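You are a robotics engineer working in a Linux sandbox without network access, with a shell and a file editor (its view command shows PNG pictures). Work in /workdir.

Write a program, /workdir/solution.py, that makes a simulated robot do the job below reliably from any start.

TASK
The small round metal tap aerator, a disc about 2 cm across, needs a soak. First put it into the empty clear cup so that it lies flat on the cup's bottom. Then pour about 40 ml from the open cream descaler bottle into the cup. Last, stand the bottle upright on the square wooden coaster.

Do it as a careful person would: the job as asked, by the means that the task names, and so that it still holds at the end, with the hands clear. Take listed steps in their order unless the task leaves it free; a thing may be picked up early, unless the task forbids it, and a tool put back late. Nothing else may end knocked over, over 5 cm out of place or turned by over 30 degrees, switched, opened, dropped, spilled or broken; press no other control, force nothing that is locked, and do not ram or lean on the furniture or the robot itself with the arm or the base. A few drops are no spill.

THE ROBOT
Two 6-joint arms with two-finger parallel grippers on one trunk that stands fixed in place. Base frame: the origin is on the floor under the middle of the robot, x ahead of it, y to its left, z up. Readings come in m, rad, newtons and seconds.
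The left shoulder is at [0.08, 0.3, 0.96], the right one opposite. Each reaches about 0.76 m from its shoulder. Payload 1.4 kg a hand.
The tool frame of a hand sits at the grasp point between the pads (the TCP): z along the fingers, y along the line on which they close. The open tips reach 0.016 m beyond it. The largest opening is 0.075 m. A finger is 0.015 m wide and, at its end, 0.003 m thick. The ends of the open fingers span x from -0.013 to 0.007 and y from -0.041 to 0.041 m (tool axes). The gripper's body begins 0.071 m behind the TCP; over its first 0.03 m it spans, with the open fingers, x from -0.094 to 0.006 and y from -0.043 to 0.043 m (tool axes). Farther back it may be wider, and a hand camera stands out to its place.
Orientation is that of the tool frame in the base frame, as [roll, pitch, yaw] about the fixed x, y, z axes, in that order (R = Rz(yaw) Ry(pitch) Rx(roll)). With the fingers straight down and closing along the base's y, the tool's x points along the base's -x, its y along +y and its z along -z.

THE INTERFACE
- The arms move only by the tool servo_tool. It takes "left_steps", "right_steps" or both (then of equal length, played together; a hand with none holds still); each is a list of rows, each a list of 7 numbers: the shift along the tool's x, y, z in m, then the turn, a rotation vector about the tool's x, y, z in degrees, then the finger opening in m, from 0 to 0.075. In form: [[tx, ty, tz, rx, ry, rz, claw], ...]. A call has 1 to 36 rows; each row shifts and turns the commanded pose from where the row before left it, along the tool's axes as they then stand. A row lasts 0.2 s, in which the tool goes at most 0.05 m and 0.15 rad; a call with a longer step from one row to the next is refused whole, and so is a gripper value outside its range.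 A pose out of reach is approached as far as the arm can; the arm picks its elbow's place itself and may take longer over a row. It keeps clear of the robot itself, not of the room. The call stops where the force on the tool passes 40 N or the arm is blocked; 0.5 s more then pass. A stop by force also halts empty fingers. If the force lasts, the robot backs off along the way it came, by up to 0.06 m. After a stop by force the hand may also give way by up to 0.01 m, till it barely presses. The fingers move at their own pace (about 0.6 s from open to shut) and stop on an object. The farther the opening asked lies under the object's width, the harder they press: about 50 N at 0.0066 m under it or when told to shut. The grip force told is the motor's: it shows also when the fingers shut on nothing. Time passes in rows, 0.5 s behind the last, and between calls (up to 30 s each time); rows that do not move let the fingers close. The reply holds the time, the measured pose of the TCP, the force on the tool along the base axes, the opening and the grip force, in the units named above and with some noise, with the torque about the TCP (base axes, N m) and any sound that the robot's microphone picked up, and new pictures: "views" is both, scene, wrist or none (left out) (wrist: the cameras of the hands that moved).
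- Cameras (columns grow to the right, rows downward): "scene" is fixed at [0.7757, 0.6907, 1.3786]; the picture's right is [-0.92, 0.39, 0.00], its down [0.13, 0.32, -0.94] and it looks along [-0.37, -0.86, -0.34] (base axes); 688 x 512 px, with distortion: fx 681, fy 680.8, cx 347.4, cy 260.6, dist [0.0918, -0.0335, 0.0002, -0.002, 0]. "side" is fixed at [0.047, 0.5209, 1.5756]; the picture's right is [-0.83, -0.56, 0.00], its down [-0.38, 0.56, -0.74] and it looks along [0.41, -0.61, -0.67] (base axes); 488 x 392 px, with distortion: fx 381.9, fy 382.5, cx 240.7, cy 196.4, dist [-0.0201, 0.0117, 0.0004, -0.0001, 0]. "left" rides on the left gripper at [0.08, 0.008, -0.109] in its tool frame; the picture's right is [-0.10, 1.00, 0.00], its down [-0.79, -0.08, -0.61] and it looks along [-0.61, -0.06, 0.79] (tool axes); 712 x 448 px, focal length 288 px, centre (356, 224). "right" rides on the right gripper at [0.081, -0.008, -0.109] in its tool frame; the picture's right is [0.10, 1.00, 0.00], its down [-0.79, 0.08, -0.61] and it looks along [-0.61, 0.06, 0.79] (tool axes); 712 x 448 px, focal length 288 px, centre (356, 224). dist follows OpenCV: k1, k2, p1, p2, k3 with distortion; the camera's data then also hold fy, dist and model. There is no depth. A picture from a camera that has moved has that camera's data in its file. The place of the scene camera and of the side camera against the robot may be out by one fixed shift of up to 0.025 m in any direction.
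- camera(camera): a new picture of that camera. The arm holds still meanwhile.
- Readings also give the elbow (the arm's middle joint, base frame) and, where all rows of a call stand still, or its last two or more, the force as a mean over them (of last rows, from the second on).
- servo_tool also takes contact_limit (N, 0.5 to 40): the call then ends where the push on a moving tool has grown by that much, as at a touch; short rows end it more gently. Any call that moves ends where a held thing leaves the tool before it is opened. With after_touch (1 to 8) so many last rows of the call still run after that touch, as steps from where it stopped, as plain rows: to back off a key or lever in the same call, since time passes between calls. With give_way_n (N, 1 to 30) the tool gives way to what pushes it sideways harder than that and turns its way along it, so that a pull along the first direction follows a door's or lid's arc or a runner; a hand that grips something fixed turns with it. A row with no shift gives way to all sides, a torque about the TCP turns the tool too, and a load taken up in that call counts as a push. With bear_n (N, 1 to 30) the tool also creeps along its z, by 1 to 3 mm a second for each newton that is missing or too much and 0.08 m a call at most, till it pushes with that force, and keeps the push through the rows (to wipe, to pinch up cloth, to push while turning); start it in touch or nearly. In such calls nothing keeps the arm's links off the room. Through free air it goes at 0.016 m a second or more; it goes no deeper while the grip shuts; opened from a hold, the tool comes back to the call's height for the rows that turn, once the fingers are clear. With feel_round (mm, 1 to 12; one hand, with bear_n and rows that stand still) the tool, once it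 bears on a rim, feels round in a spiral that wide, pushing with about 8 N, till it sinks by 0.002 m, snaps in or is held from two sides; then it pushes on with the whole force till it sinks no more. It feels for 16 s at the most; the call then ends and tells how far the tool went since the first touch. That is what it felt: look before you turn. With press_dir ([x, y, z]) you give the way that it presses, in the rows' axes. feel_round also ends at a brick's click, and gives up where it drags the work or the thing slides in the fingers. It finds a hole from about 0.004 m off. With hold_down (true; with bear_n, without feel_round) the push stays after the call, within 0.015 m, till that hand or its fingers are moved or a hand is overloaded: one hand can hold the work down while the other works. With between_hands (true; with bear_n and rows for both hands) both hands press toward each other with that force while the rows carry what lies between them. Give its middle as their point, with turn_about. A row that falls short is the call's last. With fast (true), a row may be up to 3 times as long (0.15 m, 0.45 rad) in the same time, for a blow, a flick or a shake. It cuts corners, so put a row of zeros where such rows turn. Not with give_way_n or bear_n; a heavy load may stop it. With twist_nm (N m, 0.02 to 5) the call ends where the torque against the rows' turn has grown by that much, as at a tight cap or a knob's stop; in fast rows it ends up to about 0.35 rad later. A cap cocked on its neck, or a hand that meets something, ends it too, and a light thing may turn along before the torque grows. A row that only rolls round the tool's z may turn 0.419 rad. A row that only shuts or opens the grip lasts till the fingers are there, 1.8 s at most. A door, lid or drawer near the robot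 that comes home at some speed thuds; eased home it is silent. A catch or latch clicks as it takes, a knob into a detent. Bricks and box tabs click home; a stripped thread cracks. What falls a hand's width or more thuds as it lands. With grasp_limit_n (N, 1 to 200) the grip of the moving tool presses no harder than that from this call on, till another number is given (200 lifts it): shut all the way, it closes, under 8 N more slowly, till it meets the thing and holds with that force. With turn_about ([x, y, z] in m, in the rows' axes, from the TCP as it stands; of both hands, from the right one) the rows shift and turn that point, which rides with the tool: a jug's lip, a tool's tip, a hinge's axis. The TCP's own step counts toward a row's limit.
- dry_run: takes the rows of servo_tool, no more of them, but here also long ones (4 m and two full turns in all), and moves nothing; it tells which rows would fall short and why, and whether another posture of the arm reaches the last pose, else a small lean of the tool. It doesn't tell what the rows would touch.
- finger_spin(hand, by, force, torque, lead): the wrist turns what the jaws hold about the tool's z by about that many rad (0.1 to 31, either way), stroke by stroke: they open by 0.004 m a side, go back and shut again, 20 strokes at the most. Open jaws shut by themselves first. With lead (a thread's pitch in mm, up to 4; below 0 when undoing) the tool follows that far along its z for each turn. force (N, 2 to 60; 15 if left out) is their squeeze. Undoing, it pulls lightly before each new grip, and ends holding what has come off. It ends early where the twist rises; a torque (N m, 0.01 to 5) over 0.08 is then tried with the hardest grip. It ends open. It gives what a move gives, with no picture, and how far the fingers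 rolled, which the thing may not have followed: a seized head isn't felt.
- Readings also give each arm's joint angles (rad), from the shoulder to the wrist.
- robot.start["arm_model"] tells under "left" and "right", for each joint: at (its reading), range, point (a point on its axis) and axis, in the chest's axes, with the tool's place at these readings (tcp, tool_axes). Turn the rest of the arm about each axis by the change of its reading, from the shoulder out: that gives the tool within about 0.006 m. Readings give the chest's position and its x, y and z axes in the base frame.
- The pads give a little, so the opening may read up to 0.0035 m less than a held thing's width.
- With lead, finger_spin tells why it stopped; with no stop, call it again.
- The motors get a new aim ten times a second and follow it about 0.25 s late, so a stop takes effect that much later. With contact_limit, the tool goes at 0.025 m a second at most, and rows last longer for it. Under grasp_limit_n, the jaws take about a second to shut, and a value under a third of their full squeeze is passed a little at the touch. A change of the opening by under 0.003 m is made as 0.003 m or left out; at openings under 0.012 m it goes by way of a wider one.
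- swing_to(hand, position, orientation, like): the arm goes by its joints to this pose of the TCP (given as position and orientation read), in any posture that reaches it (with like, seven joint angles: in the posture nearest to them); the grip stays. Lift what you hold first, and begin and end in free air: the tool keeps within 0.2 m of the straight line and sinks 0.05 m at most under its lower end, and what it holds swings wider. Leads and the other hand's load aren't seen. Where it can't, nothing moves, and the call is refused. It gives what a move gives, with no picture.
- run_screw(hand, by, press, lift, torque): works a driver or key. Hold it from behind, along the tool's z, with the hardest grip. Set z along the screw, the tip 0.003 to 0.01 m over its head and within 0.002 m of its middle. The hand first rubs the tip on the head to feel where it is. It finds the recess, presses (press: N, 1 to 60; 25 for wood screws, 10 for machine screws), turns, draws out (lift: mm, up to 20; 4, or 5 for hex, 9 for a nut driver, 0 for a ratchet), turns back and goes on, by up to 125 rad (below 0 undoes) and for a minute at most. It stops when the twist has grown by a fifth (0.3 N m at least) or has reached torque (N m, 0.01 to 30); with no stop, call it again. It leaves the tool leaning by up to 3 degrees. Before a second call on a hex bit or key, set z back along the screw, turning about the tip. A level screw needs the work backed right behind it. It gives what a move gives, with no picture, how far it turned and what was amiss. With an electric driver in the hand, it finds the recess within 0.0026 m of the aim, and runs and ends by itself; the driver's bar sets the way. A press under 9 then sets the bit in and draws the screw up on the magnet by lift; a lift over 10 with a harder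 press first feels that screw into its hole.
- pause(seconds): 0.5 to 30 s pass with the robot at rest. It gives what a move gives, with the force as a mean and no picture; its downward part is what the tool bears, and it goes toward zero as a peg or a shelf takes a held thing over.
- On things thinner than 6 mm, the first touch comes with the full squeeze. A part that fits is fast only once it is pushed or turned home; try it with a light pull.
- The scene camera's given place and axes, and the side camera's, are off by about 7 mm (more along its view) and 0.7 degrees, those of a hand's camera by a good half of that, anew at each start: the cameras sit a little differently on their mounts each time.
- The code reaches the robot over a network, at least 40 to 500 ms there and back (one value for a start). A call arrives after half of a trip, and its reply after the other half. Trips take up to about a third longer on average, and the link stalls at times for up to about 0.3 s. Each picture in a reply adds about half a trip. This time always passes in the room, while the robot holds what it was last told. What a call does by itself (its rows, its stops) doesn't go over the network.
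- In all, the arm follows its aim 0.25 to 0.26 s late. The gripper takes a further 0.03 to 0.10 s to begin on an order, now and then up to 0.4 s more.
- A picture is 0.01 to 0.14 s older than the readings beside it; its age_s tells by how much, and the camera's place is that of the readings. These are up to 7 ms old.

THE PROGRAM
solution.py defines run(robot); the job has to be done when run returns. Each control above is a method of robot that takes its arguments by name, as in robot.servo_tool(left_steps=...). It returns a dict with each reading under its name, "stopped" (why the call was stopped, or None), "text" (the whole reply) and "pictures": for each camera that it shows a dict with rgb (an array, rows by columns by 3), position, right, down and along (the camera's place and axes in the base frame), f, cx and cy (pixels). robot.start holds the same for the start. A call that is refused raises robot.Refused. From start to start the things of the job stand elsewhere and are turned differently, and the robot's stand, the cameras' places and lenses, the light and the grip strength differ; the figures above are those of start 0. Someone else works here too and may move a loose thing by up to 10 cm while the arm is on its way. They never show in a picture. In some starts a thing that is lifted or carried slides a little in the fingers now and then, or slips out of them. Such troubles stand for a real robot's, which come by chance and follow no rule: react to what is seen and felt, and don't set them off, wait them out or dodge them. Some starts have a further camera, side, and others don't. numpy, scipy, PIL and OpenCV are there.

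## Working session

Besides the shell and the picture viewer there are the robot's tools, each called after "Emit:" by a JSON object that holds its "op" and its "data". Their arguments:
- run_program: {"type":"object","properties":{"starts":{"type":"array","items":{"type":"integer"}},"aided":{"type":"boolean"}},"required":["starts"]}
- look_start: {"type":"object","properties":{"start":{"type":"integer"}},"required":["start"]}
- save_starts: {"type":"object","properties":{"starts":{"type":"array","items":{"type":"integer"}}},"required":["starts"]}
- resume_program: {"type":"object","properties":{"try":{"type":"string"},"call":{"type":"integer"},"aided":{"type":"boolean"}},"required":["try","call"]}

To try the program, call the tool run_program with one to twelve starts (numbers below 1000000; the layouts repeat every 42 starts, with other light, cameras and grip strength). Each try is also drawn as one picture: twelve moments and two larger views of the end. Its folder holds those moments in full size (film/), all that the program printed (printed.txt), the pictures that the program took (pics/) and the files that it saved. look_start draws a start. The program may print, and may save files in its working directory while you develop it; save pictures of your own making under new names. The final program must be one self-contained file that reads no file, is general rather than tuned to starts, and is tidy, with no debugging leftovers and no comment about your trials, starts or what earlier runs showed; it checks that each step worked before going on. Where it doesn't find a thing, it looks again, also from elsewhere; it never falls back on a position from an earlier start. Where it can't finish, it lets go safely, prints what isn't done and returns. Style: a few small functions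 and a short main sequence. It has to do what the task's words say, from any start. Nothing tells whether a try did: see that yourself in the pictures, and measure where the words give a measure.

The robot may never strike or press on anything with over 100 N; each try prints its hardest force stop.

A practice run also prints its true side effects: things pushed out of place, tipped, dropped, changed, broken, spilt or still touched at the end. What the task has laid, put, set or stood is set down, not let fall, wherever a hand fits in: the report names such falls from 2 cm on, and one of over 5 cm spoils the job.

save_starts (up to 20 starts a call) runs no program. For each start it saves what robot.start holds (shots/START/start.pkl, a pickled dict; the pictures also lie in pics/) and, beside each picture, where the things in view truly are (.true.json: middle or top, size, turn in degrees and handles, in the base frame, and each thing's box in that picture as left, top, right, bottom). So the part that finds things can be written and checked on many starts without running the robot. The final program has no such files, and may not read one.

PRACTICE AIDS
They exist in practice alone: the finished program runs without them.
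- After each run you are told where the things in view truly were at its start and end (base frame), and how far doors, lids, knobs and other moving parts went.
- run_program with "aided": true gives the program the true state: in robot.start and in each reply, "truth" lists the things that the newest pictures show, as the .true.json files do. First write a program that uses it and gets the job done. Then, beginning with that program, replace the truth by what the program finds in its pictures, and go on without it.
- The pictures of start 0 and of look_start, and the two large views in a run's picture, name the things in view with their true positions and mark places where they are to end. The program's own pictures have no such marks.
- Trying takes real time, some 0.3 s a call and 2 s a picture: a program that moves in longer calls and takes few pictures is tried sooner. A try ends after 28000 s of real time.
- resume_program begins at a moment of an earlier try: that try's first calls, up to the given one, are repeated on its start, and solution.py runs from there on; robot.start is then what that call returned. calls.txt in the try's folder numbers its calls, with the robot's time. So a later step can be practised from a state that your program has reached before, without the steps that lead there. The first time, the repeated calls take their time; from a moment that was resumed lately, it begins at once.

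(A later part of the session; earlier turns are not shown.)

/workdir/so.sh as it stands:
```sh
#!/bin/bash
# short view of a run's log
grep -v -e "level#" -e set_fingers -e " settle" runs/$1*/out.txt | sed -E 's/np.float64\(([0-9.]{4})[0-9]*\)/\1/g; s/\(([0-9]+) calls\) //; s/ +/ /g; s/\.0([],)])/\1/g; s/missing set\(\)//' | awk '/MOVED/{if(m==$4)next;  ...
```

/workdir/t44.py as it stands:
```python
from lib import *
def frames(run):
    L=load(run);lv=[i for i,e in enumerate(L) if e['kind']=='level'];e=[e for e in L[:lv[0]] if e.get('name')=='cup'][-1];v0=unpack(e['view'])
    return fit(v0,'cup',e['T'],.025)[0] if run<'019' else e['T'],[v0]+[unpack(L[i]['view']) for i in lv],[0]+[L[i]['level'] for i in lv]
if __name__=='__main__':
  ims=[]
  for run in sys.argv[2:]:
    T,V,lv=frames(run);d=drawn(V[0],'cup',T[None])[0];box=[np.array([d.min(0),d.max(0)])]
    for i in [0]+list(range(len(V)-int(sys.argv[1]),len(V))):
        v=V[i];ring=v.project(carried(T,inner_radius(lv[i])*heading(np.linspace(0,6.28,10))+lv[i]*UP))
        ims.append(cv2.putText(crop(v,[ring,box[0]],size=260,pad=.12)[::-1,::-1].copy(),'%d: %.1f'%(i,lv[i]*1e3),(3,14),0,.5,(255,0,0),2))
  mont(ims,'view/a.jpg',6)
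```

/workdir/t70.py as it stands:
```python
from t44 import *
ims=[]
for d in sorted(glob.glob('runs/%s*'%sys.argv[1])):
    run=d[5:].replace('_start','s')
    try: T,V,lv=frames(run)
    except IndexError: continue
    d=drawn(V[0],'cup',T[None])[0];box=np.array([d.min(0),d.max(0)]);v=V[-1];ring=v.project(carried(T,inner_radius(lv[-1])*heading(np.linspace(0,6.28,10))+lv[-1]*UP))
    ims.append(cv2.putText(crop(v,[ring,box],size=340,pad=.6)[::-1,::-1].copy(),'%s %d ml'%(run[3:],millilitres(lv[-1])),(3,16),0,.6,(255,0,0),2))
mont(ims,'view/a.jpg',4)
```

Emit:
{"op": "run_program", "data": {"starts": [100,101,102,103,104,105,106,107,119,120]}}

```text
start 100: the program ran to its end; ended at 794 s after 340 calls; force stops 0; side effects: none; picture: runs/063_start100/film.png
truly, at the start (base frame, m): tap aerator middle [0.604, 0.119, 0.906], turned 90.0 degrees; dosing cup middle [0.698, 0.025, 0.93], turned -166.0 degrees; descaler bottle middle [0.644, -0.136, 0.965], turned 124.0 degrees; split wooden coaster middle [0.491, -0.204, 0.906], turned 98.0 degrees; touch-up paint tray middle [0.53, 0.46, 0.91], turned -90.0 degrees; paint pad middle [0.53, 0.135, 0.927], turned -90.0 degrees; right tool drawer middle [0.636, -0.23, 0.761], slid to 0.0 (shut 0.0, open 0.336); left tool drawer middle [0.636, 0.43, 0.761], slid to 0.0 (shut 0.0, open 0.336); pressure sprayer middle [0.63, -0.486, 1.006], turned -90.0 degrees; glue gun switch middle [0.722, 0.362, 0.935], turned to -0.0 degrees (shut 0.0, open 40.0); trimmer battery middle [0.58, 0.6, 0.932], turned -90.0 degrees; glue gun middle [0.769, 0.35, 0.915], turned -90.0 degrees; sprayer vent key middle [0.676, -0.485, 1.056], slid to -0.0 (shut 0.0, open 0.003); glue gun trigger middle [0.772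, 0.367, 0.915], slid to -0.0 (shut 0.0, open 0.014); sprayer pump handle middle [0.63, -0.485, 1.141], slid to -0.0 (shut 0.0, open 0.09); sprayer thumb trigger middle [0.63, -0.547, 1.105], slid to -0.0 (shut 0.0, open 0.003)
truly, at the end (base frame, m): tap aerator middle [0.687, 0.034, 0.91], turned 107.0 degrees; dosing cup middle [0.685, 0.036, 0.93], turned -167.0 degrees; descaler bottle middle [0.501, -0.202, 0.977], turned 112.0 degrees; split wooden coaster middle [0.491, -0.204, 0.906], turned 98.0 degrees; touch-up paint tray middle [0.53, 0.46, 0.91], turned -90.0 degrees; sprayer pump handle middle [0.63, -0.485, 1.141], slid to -0.0 (shut 0.0, open 0.09); paint pad middle [0.53, 0.135, 0.927], turned -90.0 degrees; soap bar middle [0.216, -0.686, 1.0], turned -177.0 degrees; pressure sprayer middle [0.63, -0.486, 1.006], turned -90.0 degrees; sprayer thumb trigger middle [0.63, -0.547, 1.105], slid to -0.0 (shut 0.0, open 0.003); soap bar middle [0.219, -0.686, 0.973], turned 179.0 degrees; sprayer vent key middle [0.676, -0.485, 1.056], slid to -0.0 (shut 0.0, open 0.003); toothpaste tube middle [0.096, -0.677, 1.03], turned -179.0 degrees; trimmer battery middle [0.58, 0.6, 0.932], turned -90.0 degrees
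truly, parts that move: right tool drawer slides from 0 (shut) to 336 (open) mm: 0 at the start, 0 to 0 on the way, 0 at the end; left tool drawer slides from 0 (shut) to 336 (open) mm: 0 at the start, 0 to 0 on the way, 0 at the end; glue gun switch turns from 0 (shut) to 40 (open) degrees: -0 at the start, -0 to -0 on the way, -0 at the end; sprayer vent key slides from 0 (shut) to 3 (open) mm: -0 at the start, -0 to -0 on the way, -0 at the end; glue gun trigger slides from 0 (shut) to 14 (open) mm: -0 at the start, -0 to -0 on the way, -0 at the end; sprayer pump handle slides from 0 (shut) to 90 (open) mm: -0 at the start, -0 to -0 on the way, -0 at the end; sprayer thumb trigger slides from 0 (shut) to 3 (open) mm: -0 at the start, -0 to -0 on the way, -0 at the end; dish soap bottle flip lid turns from 0 (shut) to 150 (open) degrees: -0 at the start, -0 to -0 on the way, -0 at the end
Taking a fresh look, since the bottle has been moved
Taking a fresh look, since the bottle has been moved
The cup holds about 37 ml.

start 101: the program ran to its end; ended at 1326 s after 699 calls; force stops 0; side effects: descaler tipped; descaler on the floor; spilled 101 ml or g; descaler was dropped, not set down; something was spilt; picture: runs/063_start101/film.png
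truly, at the start (base frame, m): tap aerator middle [0.712, 0.198, 0.906], turned -109.0 degrees; dosing cup middle [0.542, 0.068, 0.93], turned 163.0 degrees; descaler bottle middle [0.638, 0.047, 0.965], turned 130.0 degrees; split wooden coaster middle [0.633, -0.136, 0.906], turned -177.0 degrees; paint pad middle [0.613, 0.27, 0.927], turned -90.0 degrees; touch-up paint tray middle [0.58, 0.46, 0.91], turned -90.0 degrees; right tool drawer middle [0.686, -0.23, 0.761], slid to 0.0 (shut 0.0, open 0.336); pressure sprayer middle [0.713, -0.351, 1.006], turned -90.0 degrees; left tool drawer middle [0.686, 0.43, 0.761], slid to 0.0 (shut 0.0, open 0.336); trimmer battery middle [0.63, 0.6, 0.932], turned -90.0 degrees; sprayer thumb trigger middle [0.713, -0.412, 1.105], slid to -0.0 (shut 0.0, open 0.003); sprayer vent key middle [0.759, -0.35, 1.056], slid to -0.0 (shut 0.0, open 0.003); glue gun middle [0.819, 0.35, 0.915], turned -90.0 degrees; sprayer pump handle middle [0.713, -0.35, 1.141], slid to -0.0 (shut 0.0, open 0.09); soap bar middle [0.269, -0.686, 0.973], turned 179.0 degrees; soap bar middle [0.266, -0.686, 1.0], turned -177.0 degrees
truly, at the end (base frame, m): dosing cup middle [0.541, 0.069, 0.93], turned 163.0 degrees; descaler bottle middle [-0.057, -0.51, 0.029], turned 52.0 degrees; split wooden coaster middle [0.633, -0.136, 0.906], turned -177.0 degrees; soap bar middle [0.266, -0.686, 1.0], turned -177.0 degrees; paint pad middle [0.613, 0.27, 0.927], turned -90.0 degrees; touch-up paint tray middle [0.58, 0.46, 0.91], turned -90.0 degrees; soap bar middle [0.269, -0.686, 0.973], turned 179.0 degrees; toothpaste tube middle [0.146, -0.677, 1.03], turned -179.0 degrees; sprayer pump handle middle [0.713, -0.35, 1.141], slid to -0.0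 (shut 0.0, open 0.09); sprayer thumb trigger middle [0.713, -0.412, 1.105], slid to -0.0 (shut 0.0, open 0.003); pressure sprayer middle [0.713, -0.351, 1.006], turned -90.0 degrees; toothpaste tube middle [0.14, -0.723, 1.03], turned -176.0 degrees
truly, parts that move: right tool drawer slides from 0 (shut) to 336 (open) mm: 0 at the start, 0 to 0 on the way, 0 at the end; left tool drawer slides from 0 (shut) to 336 (open) mm: 0 at the start, 0 to 0 on the way, 0 at the end; sprayer thumb trigger slides from 0 (shut) to 3 (open) mm: -0 at the start, -0 to -0 on the way, -0 at the end; sprayer vent key slides from 0 (shut) to 3 (open) mm: -0 at the start, -0 to -0 on the way, -0 at the end; sprayer pump handle slides from 0 (shut) to 90 (open) mm: -0 at the start, -0 to -0 on the way, -0 at the end; shampoo bottle flip lid turns from 0 (shut) to 150 (open) degrees: -0 at the start, -0 to -0 on the way, -0 at the end; glue gun switch turns from 0 (shut) to 40 (open) degrees: -0 at the start, -0 to -0 on the way, -0 at the end; glue gun trigger slides from 0 (shut) to 14 (open) mm: -0 at the start, -0 to -0 on the way, -0 at the end
Taking a fresh look, since too little has come out of the bottle
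The cup holds about 39 ml.
Taking a fresh look, since the bottle has shifted in the fingers
Taking a fresh look, since something slipped out of the right hand
Taking a fresh look, since the bottle is not to be seen
Taking a fresh look, since the bottle is not to be seen
Taking a fresh look, since the bottle is not to be seen
Taking a fresh look, since the bottle is not to be seen
Taking a fresh look, since the bottle is not to be seen
Taking a fresh look, since the bottle is not to be seen
Taking a fresh look, since the bottle is not to be seen
Not done: stand bottle on coaster

start 102: the program ran to its end; ended at 494 s after 307 calls; force stops 0; side effects: none; picture: runs/063_start102/film.png
truly, at the start (base frame, m): tap aerator middle [0.493, 0.136, 0.906], turned 88.0 degrees; dosing cup middle [0.637, 0.201, 0.93], turned -178.0 degrees; descaler bottle middle [0.658, -0.025, 0.965], turned 118.0 degrees; split wooden coaster middle [0.551, -0.145, 0.906], turned 16.0 degrees; paint pad middle [0.53, 0.282, 0.927], turned -90.0 degrees; touch-up paint tray middle [0.53, 0.51, 0.91], turned -90.0 degrees; pressure sprayer middle [0.63, -0.339, 1.006], turned -90.0 degrees; right tool drawer middle [0.636, -0.18, 0.761], slid to 0.0 (shut 0.0, open 0.336); left tool drawer middle [0.636, 0.48, 0.761], slid to 0.0 (shut 0.0, open 0.336); sprayer vent key middle [0.676, -0.338, 1.056], slid to -0.0 (shut 0.0, open 0.003); sprayer thumb trigger middle [0.63, -0.4, 1.105], slid to -0.0 (shut 0.0, open 0.003); sprayer pump handle middle [0.63, -0.338, 1.141], slid to -0.0 (shut 0.0, open 0.09); glue gun switch middle [0.722, 0.412, 0.935], turned to -0.0 degrees (shut 0.0, open 40.0); glue gun middle [0.769, 0.4, 0.915], turned -90.0 degrees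; soap bar middle [0.219, -0.636, 0.973], turned 179.0 degrees; glue gun trigger middle [0.772, 0.417, 0.915], slid to -0.0 (shut 0.0, open 0.014)
truly, at the end (base frame, m): dosing cup middle [0.638, 0.203, 0.93], turned -159.0 degrees; descaler bottle middle [0.534, -0.15, 0.977], turned 106.0 degrees; split wooden coaster middle [0.551, -0.145, 0.906], turned 16.0 degrees; sprayer pump handle middle [0.63, -0.338, 1.141], slid to -0.0 (shut 0.0, open 0.09); paint pad middle [0.53, 0.282, 0.927], turned -90.0 degrees; sprayer thumb trigger middle [0.63, -0.4, 1.105], slid to -0.0 (shut 0.0, open 0.003); soap bar middle [0.216, -0.636, 1.0], turned -177.0 degrees; soap bar middle [0.219, -0.636, 0.973], turned 179.0 degrees; pressure sprayer middle [0.63, -0.339, 1.006], turned -90.0 degrees; toothpaste tube middle [0.096, -0.627, 1.03], turned -179.0 degrees; touch-up paint tray middle [0.53, 0.51, 0.91], turned -90.0 degrees; sprayer vent key middle [0.676, -0.338, 1.056], slid to -0.0 (shut 0.0, open 0.003); soap bar middle [0.217, -0.706, 1.0], turned 179.0 degrees; toothpaste tube middle [0.09, -0.673, 1.03], turned -176.0 degrees; soap bar middle [0.218, -0.706, 0.973], turned 177.0 degrees; shampoo bottle middle [-0.018, -0.628, 1.061], turned -175.0 degrees
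truly, parts that move: right tool drawer slides from 0 (shut) to 336 (open) mm: 0 at the start, 0 to 0 on the way, 0 at the end; left tool drawer slides from 0 (shut) to 336 (open) mm: 0 at the start, 0 to 0 on the way, 0 at the end; sprayer vent key slides from 0 (shut) to 3 (open) mm: -0 at the start, -0 to -0 on the way, -0 at the end; sprayer thumb trigger slides from 0 (shut) to 3 (open) mm: -0 at the start, -0 to -0 on the way, -0 at the end; sprayer pump handle slides from 0 (shut) to 90 (open) mm: -0 at the start, -0 to -0 on the way, -0 at the end; glue gun switch turns from 0 (shut) to 40 (open) degrees: -0 at the start, -0 to -0 on the way, -0 at the end; glue gun trigger slides from 0 (shut) to 14 (open) mm: -0 at the start, -0 to -0 on the way, -0 at the end; lantern switch turns from 0 (shut) to 40 (open) degrees: 0 at the start, 0 to 0 on the way, 0 at the end
Taking a fresh look, since something slipped out of the left hand
The cup holds about 41 ml.

start 103: the program ran to its end; ended at 505 s after 289 calls; force stops 0; side effects: none; picture: runs/063_start103/film.png
truly, at the start (base frame, m): tap aerator middle [0.65, 0.222, 0.906], turned -129.0 degrees; dosing cup middle [0.722, 0.191, 0.93], turned -101.0 degrees; descaler bottle middle [0.679, -0.005, 0.965], turned -7.0 degrees; split wooden coaster middle [0.614, -0.167, 0.906], turned 84.0 degrees; paint pad middle [0.643, 0.32, 0.927], turned -90.0 degrees; touch-up paint tray middle [0.58, 0.51, 0.91], turned -90.0 degrees; right tool drawer middle [0.686, -0.18, 0.761], slid to 0.0 (shut 0.0, open 0.336); left tool drawer middle [0.686, 0.48, 0.761], slid to 0.0 (shut 0.0, open 0.336); pressure sprayer middle [0.743, -0.301, 1.006], turned -90.0 degrees; dish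 soap bottle flip lid middle [0.284, -0.632, 0.776], turned to -0.0 degrees (shut 0.0, open 150.0); soap bar middle [0.269, -0.636, 0.973], turned 179.0 degrees; soap bar middle [0.266, -0.636, 1.0], turned -177.0 degrees; glue gun switch middle [0.772, 0.412, 0.935], turned to -0.0 degrees (shut 0.0, open 40.0); glue gun middle [0.819, 0.4, 0.915], turned -90.0 degrees; sprayer thumb trigger middle [0.743, -0.362, 1.105], slid to -0.0 (shut 0.0, open 0.003); dish soap bottle flip lid middle [0.285, -0.686, 0.776], turned to -0.0 degrees (shut 0.0, open 150.0)
truly, at the end (base frame, m): dosing cup middle [0.71, 0.195, 0.93], turned -100.0 degrees; descaler bottle middle [0.62, -0.16, 0.977], turned -27.0 degrees; split wooden coaster middle [0.614, -0.167, 0.906], turned 84.0 degrees; soap bar middle [0.266, -0.636, 1.0], turned -177.0 degrees; soap bar middle [0.269, -0.636, 0.973], turned 179.0 degrees; toothpaste tube middle [0.146, -0.627, 1.03], turned -179.0 degrees; toothpaste tube middle [0.14, -0.673, 1.03], turned -176.0 degrees; shampoo bottle flip lid middle [0.032, -0.627, 1.166], turned to -0.0 degrees (shut 0.0, open 150.0); soap bar middle [0.267, -0.706, 1.0], turned 179.0 degrees; paint pad middle [0.643, 0.32, 0.927], turned -90.0 degrees; touch-up paint tray middle [0.58, 0.51, 0.91], turned -90.0 degrees; shampoo bottle middle [0.032, -0.628, 1.061], turned -175.0 degrees; soap bar middle [0.268, -0.706, 0.973], turned 177.0 degrees; toothpaste tube middle [0.146, -0.719, 1.03], turned 177.0 degrees; shampoo bottle flip lid middle [0.031, -0.681, 1.166], turned to -0.0 degrees (shut 0.0, open 150.0); sprayer pump handle middle [0.743, -0.3, 1.141], slid to -0.0 (shut 0.0, open 0.09)
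truly, parts that move: right tool drawer slides from 0 (shut) to 336 (open) mm: 0 at the start, 0 to 0 on the way, 0 at the end; left tool drawer slides from 0 (shut) to 336 (open) mm: 0 at the start, 0 to 0 on the way, 0 at the end; dish soap bottle flip lid turns from 0 (shut) to 150 (open) degrees: -0 at the start, -0 to -0 on the way, -0 at the end; glue gun switch turns from 0 (shut) to 40 (open) degrees: -0 at the start, -0 to -0 on the way, -0 at the end; sprayer thumb trigger slides from 0 (shut) to 3 (open) mm: -0 at the start, -0 to -0 on the way, -0 at the end; dish soap bottle flip lid turns from 0 (shut) to 150 (open) degrees: -0 at the start, -0 to -0 on the way, -0 at the end; sprayer vent key slides from 0 (shut) to 3 (open) mm: -0 at the start, -0 to -0 on the way, -0 at the end; sprayer pump handle slides from 0 (shut) to 90 (open) mm: -0 at the start, -0 to -0 on the way, -0 at the end
The cup holds about 41 ml.

start 104: the program ran to its end; ended at 561 s after 363 calls; force stops 0; side effects: none; picture: runs/063_start104/film.png
truly, at the start (base frame, m): tap aerator middle [0.651, 0.101, 0.906], turned 86.0 degrees; dosing cup middle [0.649, 0.174, 0.93], turned 122.0 degrees; descaler bottle middle [0.571, 0.083, 0.965], turned 23.0 degrees; split wooden coaster middle [0.63, -0.111, 0.906], turned 176.0 degrees; paint pad middle [0.523, 0.32, 0.927], turned -90.0 degrees; pressure sprayer middle [0.623, -0.301, 1.006], turned -90.0 degrees; touch-up paint tray middle [0.58, 0.51, 0.91], turned -90.0 degrees; sprayer thumb trigger middle [0.623, -0.362, 1.105], slid to -0.0 (shut 0.0, open 0.003); sprayer vent key middle [0.669, -0.3, 1.056], slid to -0.0 (shut 0.0, open 0.003); right tool drawer middle [0.686, -0.18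, 0.761], slid to 0.0 (shut 0.0, open 0.336); sprayer pump handle middle [0.623, -0.3, 1.141], slid to -0.0 (shut 0.0, open 0.09); left tool drawer middle [0.686, 0.48, 0.761], slid to 0.0 (shut 0.0, open 0.336); dish soap bottle flip lid middle [0.284, -0.632, 0.776], turned to -0.0 degrees (shut 0.0, open 150.0); soap bar middle [0.269, -0.636, 0.973], turned 179.0 degrees; soap bar middle [0.266, -0.636, 1.0], turned -177.0 degrees; glue gun switch middle [0.772, 0.412, 0.935], turned to -0.0 degrees (shut 0.0, open 40.0)
truly, at the end (base frame, m): dosing cup middle [0.645, 0.255, 0.93], turned 130.0 degrees; descaler bottle middle [0.629, -0.097, 0.977], turned 9.0 degrees; split wooden coaster middle [0.63, -0.111, 0.906], turned 176.0 degrees; sprayer pump handle middle [0.623, -0.3, 1.141], slid to -0.0 (shut 0.0, open 0.09); paint pad middle [0.523, 0.32, 0.927], turned -90.0 degrees; sprayer thumb trigger middle [0.623, -0.362, 1.105], slid to -0.0 (shut 0.0, open 0.003); soap bar middle [0.266, -0.636, 1.0], turned -177.0 degrees; soap bar middle [0.269, -0.636, 0.973], turned 179.0 degrees; toothpaste tube middle [0.146, -0.627, 1.03], turned -179.0 degrees; pressure sprayer middle [0.623, -0.301, 1.006], turned -90.0 degrees; sprayer vent key middle [0.669, -0.3, 1.056], slid to -0.0 (shut 0.0, open 0.003); toothpaste tube middle [0.14, -0.673, 1.03], turned -176.0 degrees; soap bar middle [0.267, -0.706, 1.0], turned 179.0 degrees; touch-up paint tray middle [0.58, 0.51, 0.91], turned -90.0 degrees; toothpaste tube middle [0.146, -0.719, 1.03], turned 177.0 degrees
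truly, parts that move: sprayer thumb trigger slides from 0 (shut) to 3 (open) mm: -0 at the start, -0 to -0 on the way, -0 at the end; sprayer vent key slides from 0 (shut) to 3 (open) mm: -0 at the start, -0 to -0 on the way, -0 at the end; right tool drawer slides from 0 (shut) to 336 (open) mm: 0 at the start, 0 to 0 on the way, 0 at the end; sprayer pump handle slides from 0 (shut) to 90 (open) mm: -0 at the start, -0 to -0 on the way, -0 at the end; left tool drawer slides from 0 (shut) to 336 (open) mm: 0 at the start, 0 to 0 on the way, 0 at the end; dish soap bottle flip lid turns from 0 (shut) to 150 (open) degrees: -0 at the start, -0 to -0 on the way, -0 at the end; glue gun switch turns from 0 (shut) to 40 (open) degrees: -0 at the start, -0 to -0 on the way, -0 at the end; dish soap bottle flip lid turns from 0 (shut) to 150 (open) degrees: -0 at the start, -0 to -0 on the way, -0 at the end
Taking a fresh look, since the cup is not where it was
The cup holds about 45 ml.

start 105: the program ran to its end; ended at 688 s after 356 calls; force stops 0; side effects: none; picture: runs/063_start105/film.png
truly, at the start (base frame, m): tap aerator middle [0.682, 0.149, 0.906], turned -112.0 degrees; dosing cup middle [0.726, -0.06, 0.93], turned 105.0 degrees; descaler bottle middle [0.624, -0.12, 0.965], turned 111.0 degrees; split wooden coaster middle [0.694, -0.259, 0.906], turned -23.0 degrees; touch-up paint tray middle [0.58, 0.41, 0.91], turned -90.0 degrees; paint pad middle [0.58, 0.164, 0.927], turned -90.0 degrees; right tool drawer middle [0.686, -0.28, 0.761], slid to 0.0 (shut 0.0, open 0.336); left tool drawer middle [0.686, 0.38, 0.761], slid to 0.0 (shut 0.0, open 0.336); pressure sprayer middle [0.68, -0.457, 1.006], turned -90.0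 degrees; trimmer battery middle [0.63, 0.55, 0.932], turned -90.0 degrees; glue gun middle [0.819, 0.3, 0.915], turned -90.0 degrees; sprayer vent key middle [0.726, -0.456, 1.056], slid to -0.0 (shut 0.0, open 0.003); sprayer pump handle middle [0.68, -0.456, 1.141], slid to -0.0 (shut 0.0, open 0.09); sprayer thumb trigger middle [0.68, -0.518, 1.105], slid to -0.0 (shut 0.0, open 0.003); glue gun trigger middle [0.822, 0.317, 0.915], slid to -0.0 (shut 0.0, open 0.014); trimmer battery middle [0.63, 0.67, 0.932], turned -90.0 degrees
truly, at the end (base frame, m): dosing cup middle [0.709, -0.061, 0.93], turned 97.0 degrees; descaler bottle middle [0.691, -0.261, 0.977], turned 61.0 degrees; split wooden coaster middle [0.694, -0.259, 0.906], turned -23.0 degrees; touch-up paint tray middle [0.58, 0.41, 0.91], turned -90.0 degrees; paint pad middle [0.58, 0.164, 0.927], turned -90.0 degrees; sprayer pump handle middle [0.68, -0.456, 1.141], slid to -0.0 (shut 0.0, open 0.09); sprayer thumb trigger middle [0.68, -0.518, 1.105], slid to -0.0 (shut 0.0, open 0.003); soap bar middle [0.266, -0.736, 1.0], turned -177.0 degrees; pressure sprayer middle [0.68, -0.457, 1.006], turned -90.0 degrees; soap bar middle [0.269, -0.736, 0.973], turned 179.0 degrees; toothpaste tube middle [0.146, -0.727, 1.03], turned -179.0 degrees; trimmer battery middle [0.63, 0.55, 0.932], turned -90.0 degrees
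truly, parts that move: right tool drawer slides from 0 (shut) to 336 (open) mm: 0 at the start, 0 to 0 on the way, 0 at the end; left tool drawer slides from 0 (shut) to 336 (open) mm: 0 at the start, 0 to 0 on the way, 0 at the end; sprayer vent key slides from 0 (shut) to 3 (open) mm: -0 at the start, -0 to -0 on the way, -0 at the end; sprayer pump handle slides from 0 (shut) to 90 (open) mm: -0 at the start, -0 to -0 on the way, -0 at the end; sprayer thumb trigger slides from 0 (shut) to 3 (open) mm: -0 at the start, -0 to -0 on the way, -0 at the end; glue gun trigger slides from 0 (shut) to 14 (open) mm: -0 at the start, -0 to -0 on the way, -0 at the end; lantern switch turns from 0 (shut) to 40 (open) degrees: 0 at the start, 0 to 0 on the way, 0 at the end; parts drawer b1 slides from 0 (shut) to 105 (open) mm: 0 at the start, 0 to 0 on the way, 0 at the end
Taking a fresh look, since something slipped out of the right hand
The cup holds about 43 ml.

start 106: the program ran to its end; ended at 423 s after 253 calls; force stops 0; side effects: none; picture: runs/063_start106/film.png
truly, at the start (base frame, m): tap aerator middle [0.589, 0.285, 0.906], turned -91.0 degrees; dosing cup middle [0.596, 0.072, 0.93], turned -73.0 degrees; descaler bottle middle [0.689, -0.006, 0.965], turned 82.0 degrees; split wooden coaster middle [0.539, -0.168, 0.906], turned 81.0 degrees; paint pad middle [0.498, 0.27, 0.927], turned -90.0 degrees; touch-up paint tray middle [0.53, 0.46, 0.91], turned -90.0 degrees; pressure sprayer middle [0.598, -0.351, 1.006], turned -90.0 degrees; right tool drawer middle [0.636, -0.23, 0.761], slid to 0.0 (shut 0.0, open 0.336); left tool drawer middle [0.636, 0.43, 0.761], slid to 0.0 (shut 0.0, open 0.336); sprayer thumb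 trigger middle [0.598, -0.412, 1.105], slid to -0.0 (shut 0.0, open 0.003); sprayer pump handle middle [0.598, -0.35, 1.141], slid to -0.0 (shut 0.0, open 0.09); dish soap bottle flip lid middle [0.234, -0.682, 0.776], turned to -0.0 degrees (shut 0.0, open 150.0); trimmer battery middle [0.58, 0.6, 0.932], turned -90.0 degrees; soap bar middle [0.216, -0.686, 1.0], turned -177.0 degrees; glue gun switch middle [0.722, 0.362, 0.935], turned to -0.0 degrees (shut 0.0, open 40.0); glue gun middle [0.769, 0.35, 0.915], turned -90.0 degrees
truly, at the end (base frame, m): dosing cup middle [0.594, 0.064, 0.93], turned -84.0 degrees; descaler bottle middle [0.539, -0.176, 0.977], turned 68.0 degrees; split wooden coaster middle [0.539, -0.168, 0.906], turned 81.0 degrees; sprayer pump handle middle [0.598, -0.35, 1.141], slid to -0.0 (shut 0.0, open 0.09); paint pad middle [0.498, 0.27, 0.927], turned -90.0 degrees; sprayer thumb trigger middle [0.598, -0.412, 1.105], slid to -0.0 (shut 0.0, open 0.003); pressure sprayer middle [0.598, -0.351, 1.006], turned -90.0 degrees; touch-up paint tray middle [0.53, 0.46, 0.91], turned -90.0 degrees; soap bar middle [0.216, -0.686, 1.0], turned -177.0 degrees; trimmer battery middle [0.58, 0.6, 0.932], turned -90.0 degrees
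truly, parts that move: right tool drawer slides from 0 (shut) to 336 (open) mm: 0 at the start, 0 to 0 on the way, 0 at the end; left tool drawer slides from 0 (shut) to 336 (open) mm: 0 at the start, 0 to 0 on the way, 0 at the end; sprayer thumb trigger slides from 0 (shut) to 3 (open) mm: -0 at the start, -0 to -0 on the way, -0 at the end; sprayer pump handle slides from 0 (shut) to 90 (open) mm: -0 at the start, -0 to -0 on the way, -0 at the end; dish soap bottle flip lid turns from 0 (shut) to 150 (open) degrees: -0 at the start, -0 to -0 on the way, -0 at the end; glue gun switch turns from 0 (shut) to 40 (open) degrees: -0 at the start, -0 to -0 on the way, -0 at the end; glue gun trigger slides from 0 (shut) to 14 (open) mm: -0 at the start, -0 to -0 on the way, -0 at the end; lantern battery bay spring contact slides from 0 (shut) to 4 (open) mm: -0 at the start, -0 to -0 on the way, -0 at the end
The cup holds about 42 ml.

start 107: the program ran to its end; ended at 361 s after 223 calls; force stops 0; side effects: none; picture: runs/063_start107/film.png
truly, at the start (base frame, m): tap aerator middle [0.609, 0.055, 0.906], turned -128.0 degrees; dosing cup middle [0.522, 0.072, 0.93], turned 32.0 degrees; descaler bottle middle [0.688, -0.118, 0.965], turned 173.0 degrees; split wooden coaster middle [0.559, -0.112, 0.906], turned 121.0 degrees; paint pad middle [0.48, 0.285, 0.927], turned -90.0 degrees; dish soap bottle flip lid middle [0.184, -0.532, 0.776], turned to -0.0 degrees (shut 0.0, open 150.0); soap bar middle [0.169, -0.536, 0.973], turned 179.0 degrees; pressure sprayer middle [0.58, -0.336, 1.006], turned -90.0 degrees; soap bar middle [0.166, -0.536, 1.0], turned -177.0 degrees; dish soap bottle flip lid middle [0.185, -0.586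, 0.776], turned to -0.0 degrees (shut 0.0, open 150.0); soap bar middle [0.168, -0.606, 0.973], turned 177.0 degrees; dish soap bottle middle [0.184, -0.533, 0.666], turned 179.0 degrees; soap bar middle [0.167, -0.606, 1.0], turned 179.0 degrees; sprayer vent key middle [0.626, -0.335, 1.056], slid to -0.0 (shut 0.0, open 0.003); sprayer thumb trigger middle [0.58, -0.397, 1.105], slid to -0.0 (shut 0.0, open 0.003); toothpaste tube middle [0.046, -0.527, 1.03], turned -179.0 degrees
truly, at the end (base frame, m): dosing cup middle [0.521, 0.071, 0.93], turned 32.0 degrees; descaler bottle middle [0.565, -0.107, 0.977], turned 171.0 degrees; split wooden coaster middle [0.559, -0.112, 0.906], turned 121.0 degrees; soap bar middle [0.166, -0.536, 1.0], turned -177.0 degrees; sprayer pump handle middle [0.581, -0.335, 1.141], slid to -0.0 (shut 0.0, open 0.09); paint pad middle [0.48, 0.285, 0.927], turned -90.0 degrees; sprayer thumb trigger middle [0.579, -0.397, 1.105], slid to -0.0 (shut 0.0, open 0.003); soap bar middle [0.169, -0.536, 0.973], turned 179.0 degrees; pressure sprayer middle [0.581, -0.335, 1.006], turned -92.0 degrees; soap bar middle [0.167, -0.606, 1.0], turned 179.0 degrees; sprayer vent key middle [0.627, -0.336, 1.056], slid to -0.0 (shut 0.0, open 0.003); toothpaste tube middle [0.046, -0.527, 1.03], turned -179.0 degrees; soap bar middle [0.168, -0.606, 0.973], turned 177.0 degrees; toothpaste tube middle [0.04, -0.573, 1.03], turned -176.0 degrees; soap bar middle [0.169, -0.676, 1.0], turned -177.0 degrees; toothpaste tube middle [0.046, -0.619, 1.03], turned 177.0 degrees
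truly, parts that move: dish soap bottle flip lid turns from 0 (shut) to 150 (open) degrees: -0 at the start, -0 to -0 on the way, -0 at the end; dish soap bottle flip lid turns from 0 (shut) to 150 (open) degrees: -0 at the start, -0 to -0 on the way, -0 at the end; sprayer vent key slides from 0 (shut) to 3 (open) mm: -0 at the start, -0 to -0 on the way, -0 at the end; sprayer thumb trigger slides from 0 (shut) to 3 (open) mm: -0 at the start, -0 to -0 on the way, -0 at the end; sprayer pump handle slides from 0 (shut) to 90 (open) mm: -0 at the start, -0 to -0 on the way, -0 at the end; right tool drawer slides from 0 (shut) to 336 (open) mm: 0 at the start, 0 to 0 on the way, 0 at the end; lantern switch turns from 0 (shut) to 40 (open) degrees: 0 at the start, 0 to 0 on the way, 0 at the end; lantern battery bay spring contact slides from 0 (shut) to 4 (open) mm: -0 at the start, -0 to -0 on the way, -0 at the end
The cup holds about 44 ml.

start 119: the program ran to its end; ended at 722 s after 339 calls; force stops 0; side effects: none; picture: runs/063_start119/film.png
truly, at the start (base frame, m): tap aerator middle [0.652, 0.105, 0.906], turned -28.0 degrees; dosing cup middle [0.716, -0.005, 0.93], turned 20.0 degrees; descaler bottle middle [0.629, -0.043, 0.965], turned 84.0 degrees; split wooden coaster middle [0.546, -0.191, 0.906], turned -171.0 degrees; paint pad middle [0.53, 0.202, 0.927], turned -90.0 degrees; touch-up paint tray middle [0.53, 0.46, 0.91], turned -90.0 degrees; right tool drawer middle [0.636, -0.23, 0.761], slid to 0.0 (shut 0.0, open 0.336); pressure sprayer middle [0.63, -0.419, 1.006], turned -90.0 degrees; left tool drawer middle [0.636, 0.43, 0.761], slid to 0.0 (shut 0.0, open 0.336); sprayer vent key middle [0.676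, -0.418, 1.056], slid to -0.0 (shut 0.0, open 0.003); trimmer battery middle [0.58, 0.6, 0.932], turned -90.0 degrees; glue gun middle [0.769, 0.35, 0.915], turned -90.0 degrees; sprayer pump handle middle [0.63, -0.418, 1.141], slid to -0.0 (shut 0.0, open 0.09); sprayer thumb trigger middle [0.63, -0.48, 1.105], slid to -0.0 (shut 0.0, open 0.003); glue gun trigger middle [0.772, 0.367, 0.915], slid to -0.0 (shut 0.0, open 0.014); dish soap bottle flip lid middle [0.234, -0.682, 0.776], turned to -0.0 degrees (shut 0.0, open 150.0)
truly, at the end (base frame, m): tap aerator middle [0.699, -0.02, 0.91], turned -38.0 degrees; dosing cup middle [0.692, -0.017, 0.93], turned 20.0 degrees; descaler bottle middle [0.559, -0.181, 0.977], turned 117.0 degrees; split wooden coaster middle [0.546, -0.191, 0.906], turned -171.0 degrees; paint pad middle [0.53, 0.202, 0.927], turned -90.0 degrees; sprayer pump handle middle [0.63, -0.418, 1.141], slid to -0.0 (shut 0.0, open 0.09); touch-up paint tray middle [0.53, 0.46, 0.91], turned -90.0 degrees; sprayer thumb trigger middle [0.63, -0.48, 1.105], slid to -0.0 (shut 0.0, open 0.003); pressure sprayer middle [0.63, -0.419, 1.006], turned -90.0 degrees; soap bar middle [0.216, -0.686, 1.0], turned -177.0 degrees; sprayer vent key middle [0.676, -0.418, 1.056], slid to -0.0 (shut 0.0, open 0.003); soap bar middle [0.219, -0.686, 0.973], turned 179.0 degrees; toothpaste tube middle [0.096, -0.677, 1.03], turned -179.0 degrees; trimmer battery middle [0.58, 0.6, 0.932], turned -90.0 degrees
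truly, parts that move: right tool drawer slides from 0 (shut) to 336 (open) mm: 0 at the start, 0 to 0 on the way, 0 at the end; left tool drawer slides from 0 (shut) to 336 (open) mm: 0 at the start, 0 to 0 on the way, 0 at the end; sprayer vent key slides from 0 (shut) to 3 (open) mm: -0 at the start, -0 to -0 on the way, -0 at the end; sprayer pump handle slides from 0 (shut) to 90 (open) mm: -0 at the start, -0 to -0 on the way, -0 at the end; sprayer thumb trigger slides from 0 (shut) to 3 (open) mm: -0 at the start, -0 to -0 on the way, -0 at the end; glue gun trigger slides from 0 (shut) to 14 (open) mm: -0 at the start, -0 to -0 on the way, -0 at the end; dish soap bottle flip lid turns from 0 (shut) to 150 (open) degrees: -0 at the start, -0 to -0 on the way, -0 at the end; lantern battery bay spring contact slides from 0 (shut) to 4 (open) mm: -0 at the start, -0 to -0 on the way, -0 at the end
Taking a fresh look, since the bottle has been moved
Taking a fresh look, since the bottle has been moved
The cup holds about 40 ml.

start 120: the program ran to its end; ended at 466 s after 285 calls; force stops 0; side effects: none; picture: runs/063_start120/film.png
truly, at the start (base frame, m): tap aerator middle [0.6, 0.214, 0.906], turned -51.0 degrees; dosing cup middle [0.6, 0.095, 0.93], turned -24.0 degrees; descaler bottle middle [0.702, 0.018, 0.965], turned 7.0 degrees; split wooden coaster middle [0.544, -0.164, 0.906], turned -100.0 degrees; paint pad middle [0.472, 0.27, 0.927], turned -90.0 degrees; touch-up paint tray middle [0.53, 0.46, 0.91], turned -90.0 degrees; pressure sprayer middle [0.572, -0.351, 1.006], turned -90.0 degrees; sprayer vent key middle [0.618, -0.35, 1.056], slid to -0.0 (shut 0.0, open 0.003); right tool drawer middle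 [0.636, -0.23, 0.761], slid to 0.0 (shut 0.0, open 0.336); sprayer thumb trigger middle [0.572, -0.412, 1.105], slid to -0.0 (shut 0.0, open 0.003); sprayer pump handle middle [0.572, -0.35, 1.141], slid to -0.0 (shut 0.0, open 0.09); left tool drawer middle [0.636, 0.43, 0.761], slid to 0.0 (shut 0.0, open 0.336); dish soap bottle flip lid middle [0.234, -0.682, 0.776], turned to -0.0 degrees (shut 0.0, open 150.0); trimmer battery middle [0.58, 0.6, 0.932], turned -90.0 degrees; glue gun switch middle [0.722, 0.362, 0.935], turned to -0.0 degrees (shut 0.0, open 40.0); glue gun middle [0.769, 0.35, 0.915], turned -90.0 degrees
truly, at the end (base frame, m): dosing cup middle [0.616, 0.038, 0.93], turned -33.0 degrees; descaler bottle middle [0.543, -0.162, 0.977], turned -51.0 degrees; split wooden coaster middle [0.544, -0.164, 0.906], turned -100.0 degrees; sprayer pump handle middle [0.572, -0.35, 1.141], slid to -0.0 (shut 0.0, open 0.09); sprayer thumb trigger middle [0.572, -0.412, 1.105], slid to -0.0 (shut 0.0, open 0.003); paint pad middle [0.472, 0.27, 0.927], turned -90.0 degrees; pressure sprayer middle [0.572, -0.351, 1.006], turned -90.0 degrees; sprayer vent key middle [0.618, -0.35, 1.056], slid to -0.0 (shut 0.0, open 0.003); touch-up paint tray middle [0.53, 0.46, 0.91], turned -90.0 degrees; soap bar middle [0.216, -0.686, 1.0], turned -177.0 degrees; soap bar middle [0.219, -0.686, 0.973], turned 179.0 degrees; toothpaste tube middle [0.096, -0.677, 1.03], turned -179.0 degrees
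truly, parts that move: sprayer vent key slides from 0 (shut) to 3 (open) mm: -0 at the start, -0 to -0 on the way, -0 at the end; right tool drawer slides from 0 (shut) to 336 (open) mm: 0 at the start, 0 to 0 on the way, 0 at the end; sprayer thumb trigger slides from 0 (shut) to 3 (open) mm: -0 at the start, -0 to -0 on the way, -0 at the end; sprayer pump handle slides from 0 (shut) to 90 (open) mm: -0 at the start, -0 to -0 on the way, -0 at the end; left tool drawer slides from 0 (shut) to 336 (open) mm: 0 at the start, 0 to 0 on the way, 0 at the end; dish soap bottle flip lid turns from 0 (shut) to 150 (open) degrees: -0 at the start, -0 to -0 on the way, -0 at the end; glue gun switch turns from 0 (shut) to 40 (open) degrees: -0 at the start, -0 to -0 on the way, -0 at the end; glue gun trigger slides from 0 (shut) to 14 (open) mm: -0 at the start, -0 to -0 on the way, -0 at the end
Taking a fresh look, since the cup is not where it was
The cup holds about 44 ml.
```

```bash
cd /workdir; ./so.sh 063_start101 200 | grep -v camera_offset | head -90; python3 t70.py 063
```

```text
 14 20.3 survey#0 {'pad': (0.625, 0.252), 'pad end': (0.625, 0.288), 'coaster': (0.635, -0.135), 'cap': (0.86, -0.03), 'aerator': (0.73, 0.2), 'bottle': (0.645, 0.055), 'cup': (0.545, 0.07), 'sprayer'
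 14 20.3 survey#1 {'pad': (0.625, 0.252), 'pad end': (0.625, 0.288), 'coaster': (0.635, -0.135), 'cap': (0.86, -0.03), 'aerator': (0.73, 0.2), 'bottle': (0.645, 0.055), 'cup': (0.545, 0.07), 'sprayer'
 14 20.3 front_edge 0.506
 14 20.3 plan_relay ('aerator', array([0.561, 0.18 , 0.9 ]), 0.85, 1)
 16 58.9 travel left to [0.668 0.201 0.962] 0/52 err [-0.8 0.7 4.5]
 19 58.9 glance#2 {'coaster': (0.635, -0.135), 'bottle': (0.63, 0.05), 'cup': (0.53, 0.055)} 
 20 58.9 fit#3 aerator 3.00 moved [-17.3 -3.7 7.3] lean [-3.7 -1.2] 
 26 72.2 fit#4 aerator 2.93 moved [-0.6 -0.1 -1.1] lean [-4.2 -1.3] 
 37 92.8 touch_down left err [ 2.4 -0.5 -7.7] bias [ 0.5 1.1 -14.4]
 38 92.8 fit#5 aerator 2.97 moved [ 3.5 2.3 -2.2] lean [ 1. -1.4] 
 41 101.4 take aerator grip [ 6.4 0. 13.8]
 42 105.5 travel left to [0.554 0.182 0.963] -13/55 err [ 0.4 2.4 -0.4]
 45 105.5 glance#6 {'bottle': (0.63, 0.05), 'coaster': (0.63, -0.125)} missing {'cup'}
 56 126.0 touch_down left err [ 3.7 -1.1 -1. ] bias [ -0.4 -1.2 -13.6]
 57 128.0 let_go {}
 59 129.9 fit#7 aerator 2.80 moved [-0.7 0.5 3.6] lean [-5.1 -0.3] 
 60 134.1 travel left to [0.3 0.33 1.14] -20/43 err [-1. 0.7 4.4]
 61 136.1 prepare risk 0.37 side 1 take [0.561 0.18 0.919] -13/29 put [0.545 0.07 0.952] -25/32
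 63 143.0 travel left to [0.527 0.188 0.98 ] -13/29 err [0.8 2.7 9.7]
 66 143.0 glance#8 {'bottle': (0.635, 0.055), 'coaster': (0.63, -0.125), 'cup': (0.535, 0.07)} 
 67 143.0 fit#9 aerator 2.60 moved [-2.7 0.8 6.3] lean [-2.6 -1.3] 
 71 153.9 fit#10 aerator 2.71 moved [-0.6 -0.1 -1. ] lean [-2.5 0.5] 
 82 167.7 touch_down left err [ 0.2 -0.3 -9.2] bias [ -0.9 -0.1 -12.7]
 83 167.7 fit#11 aerator 2.34 moved [ 0.1 0.4 -2. ] lean [-3.1 -0.3] 
 86 174.6 take aerator grip [ 4.8 0. 10.9]
 87 177.8 travel left to [0.517 0.083 0.996] -25/32 err [0.2 1.5 7.8]
 88 177.8 fit#12 cup 1.30 moved [-0.2 -3.9 4.2] lean [-1.4 -1.4] 
 91 182.7 fit#13 cup 1.33 moved [-1. 0.2 -0.3] lean [-1.2 -1.2] 
 98 195.0 let_go {}
102 210.1 travel left to [0.584 0.156 0.983] -51/48 err [-0.3 -1.4 8. ]
104 210.1 fit#14 cup 1.41 moved [1.8 5.7 1.1] lean [-3.6 2.5] 
104 210.1 fit#15 aerator 2.55 moved [ 4.9 -1.2 1. ] lean [-3.9 1.8] 
104 210.1 fit#16 aerator 1.16 moved [ 4.8 2.9 -1.8] lean [44. 36.1] 
104 210.1 fit#17 aerator 1.20 moved [ 4.1 3.7 -2.2] lean [34.4 45.5] 
104 210.1 fit#18 aerator 1.18 moved [ 4.1 3. -0.7] lean [ 1.7 57.2] 
104 210.1 fit#19 aerator 1.23 moved [4.2 2.7 0.6] lean [-25.1 51.3] 
104 210.1 fit#20 aerator 1.18 moved [ 4.1 3.4 -2. ] lean [-50.6 26.8] 
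104 210.1 fit#21 aerator 0.61 moved [ 2.1 1.9 -2.2] lean [-56.9 5.9] 
104 210.1 aerator_in 2.55 upright 1.00 true tilt None
105 215.7 travel left to [0.3 0.33 1.14] -20/43 err [0.8 1.1 3. ]
106 218.0 prepare risk 0.39 side -1 take [0.643 0.054 0.967] 23/70 put None
106 218.0 plan_watched_pour 0.08 yaw -47 swing -59 watch 0.20 [ 0.577 -0.094 1.009] 54/48
106 218.0 plan_watched_pour 0.07 yaw -32 swing 59 watch 0.19 [ 0.584 -0.055 0.996] 54/48
106 218.0 plan_watched_pour 0.00 yaw -17 swing 50 watch 0.21 [ 0.577 -0.094 1.009] 54/48
106 218.0 plan_watched_pour 0.00 yaw -17 swing 50 watch 0.21 [ 0.577 -0.094 1.009] 54/48
106 218.0 plan_watched_pour 0.08 yaw -40 swing 59 watch 0.16 [ 0.584 -0.055 0.996] 54/48
106 218.0 plan_watched_pour 0.08 yaw 52 swing 59 watch 0.20 [0.566 0.24 1.009] -50/48
106 218.0 plan_watched_pour 0.15 yaw 59 swing 70 watch 0.15 [0.575 0.201 0.996] -50/48
106 218.0 plan_watched_pour 0.18 yaw 67 swing 70 watch 0.12 [0.575 0.201 0.996] -50/48
106 218.0 plan_watched_pour 0.15 yaw 67 swing 70 watch 0.11 [0.575 0.201 0.996] -50/48
106 218.0 plan_watched_pour 0.15 yaw 67 swing 70 watch 0.10 [0.575 0.201 0.996] -50/48
108 229.7 travel right to [0.566 0.019 1.01 ] 23/48 err [-0.2 0.3 10.8]
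111 229.7 glance#22 {'coaster': (0.625, -0.125), 'bottle': (0.615, 0.05), 'cup': (0.54, 0.075)} 
112 229.7 fit#23 bottle 2.11 moved [-5.5 -2.1 3.6] lean [-0.9 -0.4] 
116 243.1 fit#24 bottle 2.32 moved [1.9 3. 2.4] lean [-5. -2.5] 
120 251.4 take bottle grip [64.7 0. 24.5]
121 251.4 fit#25 held bottle 1.51 moved [-11.7 -3.4 -12.2] lean [ 0.7 -1. ] 
121 251.4 check_grip grip [80.4 1.6 17.8] [ -1.4 -21.7]
121 251.4 plan_watched_pour 0.08 yaw 59 swing 59 watch 0.21 [0.566 0.24 1.009] -50/48
122 255.9 travel right to [0.598 0.004 1.029] 59/68 err [-3.2 -1.4 -3.2]
125 259.1 fit#26 held bottle 1.81 moved [-2.9 -9.6 3.5] lean [-11.4 29.4] 
125 259.1 check_grip grip [84.9 -1.1 8.6] [ 0.9 -17.8]
126 259.1 fit#27 cup 1.50 moved [-5. 3.1 2.8] lean [-1.6 -2.6] 
132 275.4 travel left to [0.566 0.24 1.009] -50/48 err [-2.1 2.8 6.4]
134 278.2 fit#28 cup 1.57 moved [ 2.4 -4.6 -1.3] lean [-3.2 2.2] 
135 278.2 fit#29 mouth 1.23 moved [-5.8 9.9 4.2] lean [-26.3 38.3] 
135 278.2 lip_error [0. 0. 0.]
272 410.9 PRINT Taking a fresh look, since too little has come out of the bottle
276 425.8 travel left to [0.3 0.33 1.14] -20/43 err [ 1.7 -1.7 5.4]
278 435.7 travel right to [ 0.378 -0.26 1.083] 0/72 err [-1.1 0.4 4.8]
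285 441.6 survey#96 {'pad': (0.62, 0.252), 'pad end': (0.62, 0.288), 'coaster': (0.635, -0.135), 'cup': (0.545, 0.07), 'cap': (0.855, -0.04), 'sprayer': (0.705, -0.37)} 
285 441.6 survey#97 {'pad': (0.62, 0.252), 'pad end': (0.62, 0.288), 'coaster': (0.635, -0.135), 'cup': (0.545, 0.07), 'cap': (0.855, -0.04), 'sprayer': (0.705, -0.37)} 
285 441.6 front_edge 0.494
286 457.7 travel right to [ 0.579 -0.238 1.035] 6/72 err [-5.1 -0.7 0.7]
289 457.7 glance#98 {'cup': (0.54, 0.08), 'coaster': (0.625, -0.125)} 
290 457.7 fit#99 held bottle 1.37 moved [-5.6 1. 0.6] lean [ 4.8 -0.4] 
290 457.7 check_grip grip [86.2 0.5 3.3] [ 0.3 -15.1]
304 481.7 touch_down right err [ 9.9 1.6 30.7] bias [ -6.6 -1. -65. ]
305 483.7 let_go {}
307 485.7 fit#100 bottle 1.43 moved [ 3.1 -5.3 -14.4] lean [3. 1.8] 
308 489.8 travel right to [ 0.3 -0.33 1.14] 20/43 err [ 0.8 -1.6 4.4]
309 492.2 prepare risk 0.24 side -1 take [ 0.588 -0.242 0.961] 6/66 put None
309 492.2 plan_watched_pour 0.08 yaw -40 swing 59 watch 0.16 [ 0.581 -0.056 0.996] 54/48
309 492.2 plan_watched_pour 0.15 yaw 59 swing 70 watch 0.31 [0.489 0.231 1.009] -25/48
309 492.2 plan_watched_pour 0.15 yaw 59 swing 70 watch 0.25 [0.466 0.221 1.009] -16/48
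309 492.2 plan_watched_pour 0.15 yaw 67 swing 70 watch 0.21 [0.444 0.208 1.009] -8/48
309 492.2 plan_watched_pour 0.15 yaw 67 swing 70 watch 0.22 [0.444 0.208 1.009] -8/48
309 492.2 plan_watched_pour 0.08 yaw 74 swing 59 watch 0.24 [0.466 0.221 1.009] -16/48
311 499.8 travel right to [ 0.511 -0.25 1.01 ] 6/48 err [-2.9 -2.1 5.6]
314 499.8 glance#101 {'cup': (0.54, 0.08), 'coaster': (0.625, -0.125), 'bottle': (0.56, -0.225)} 
```

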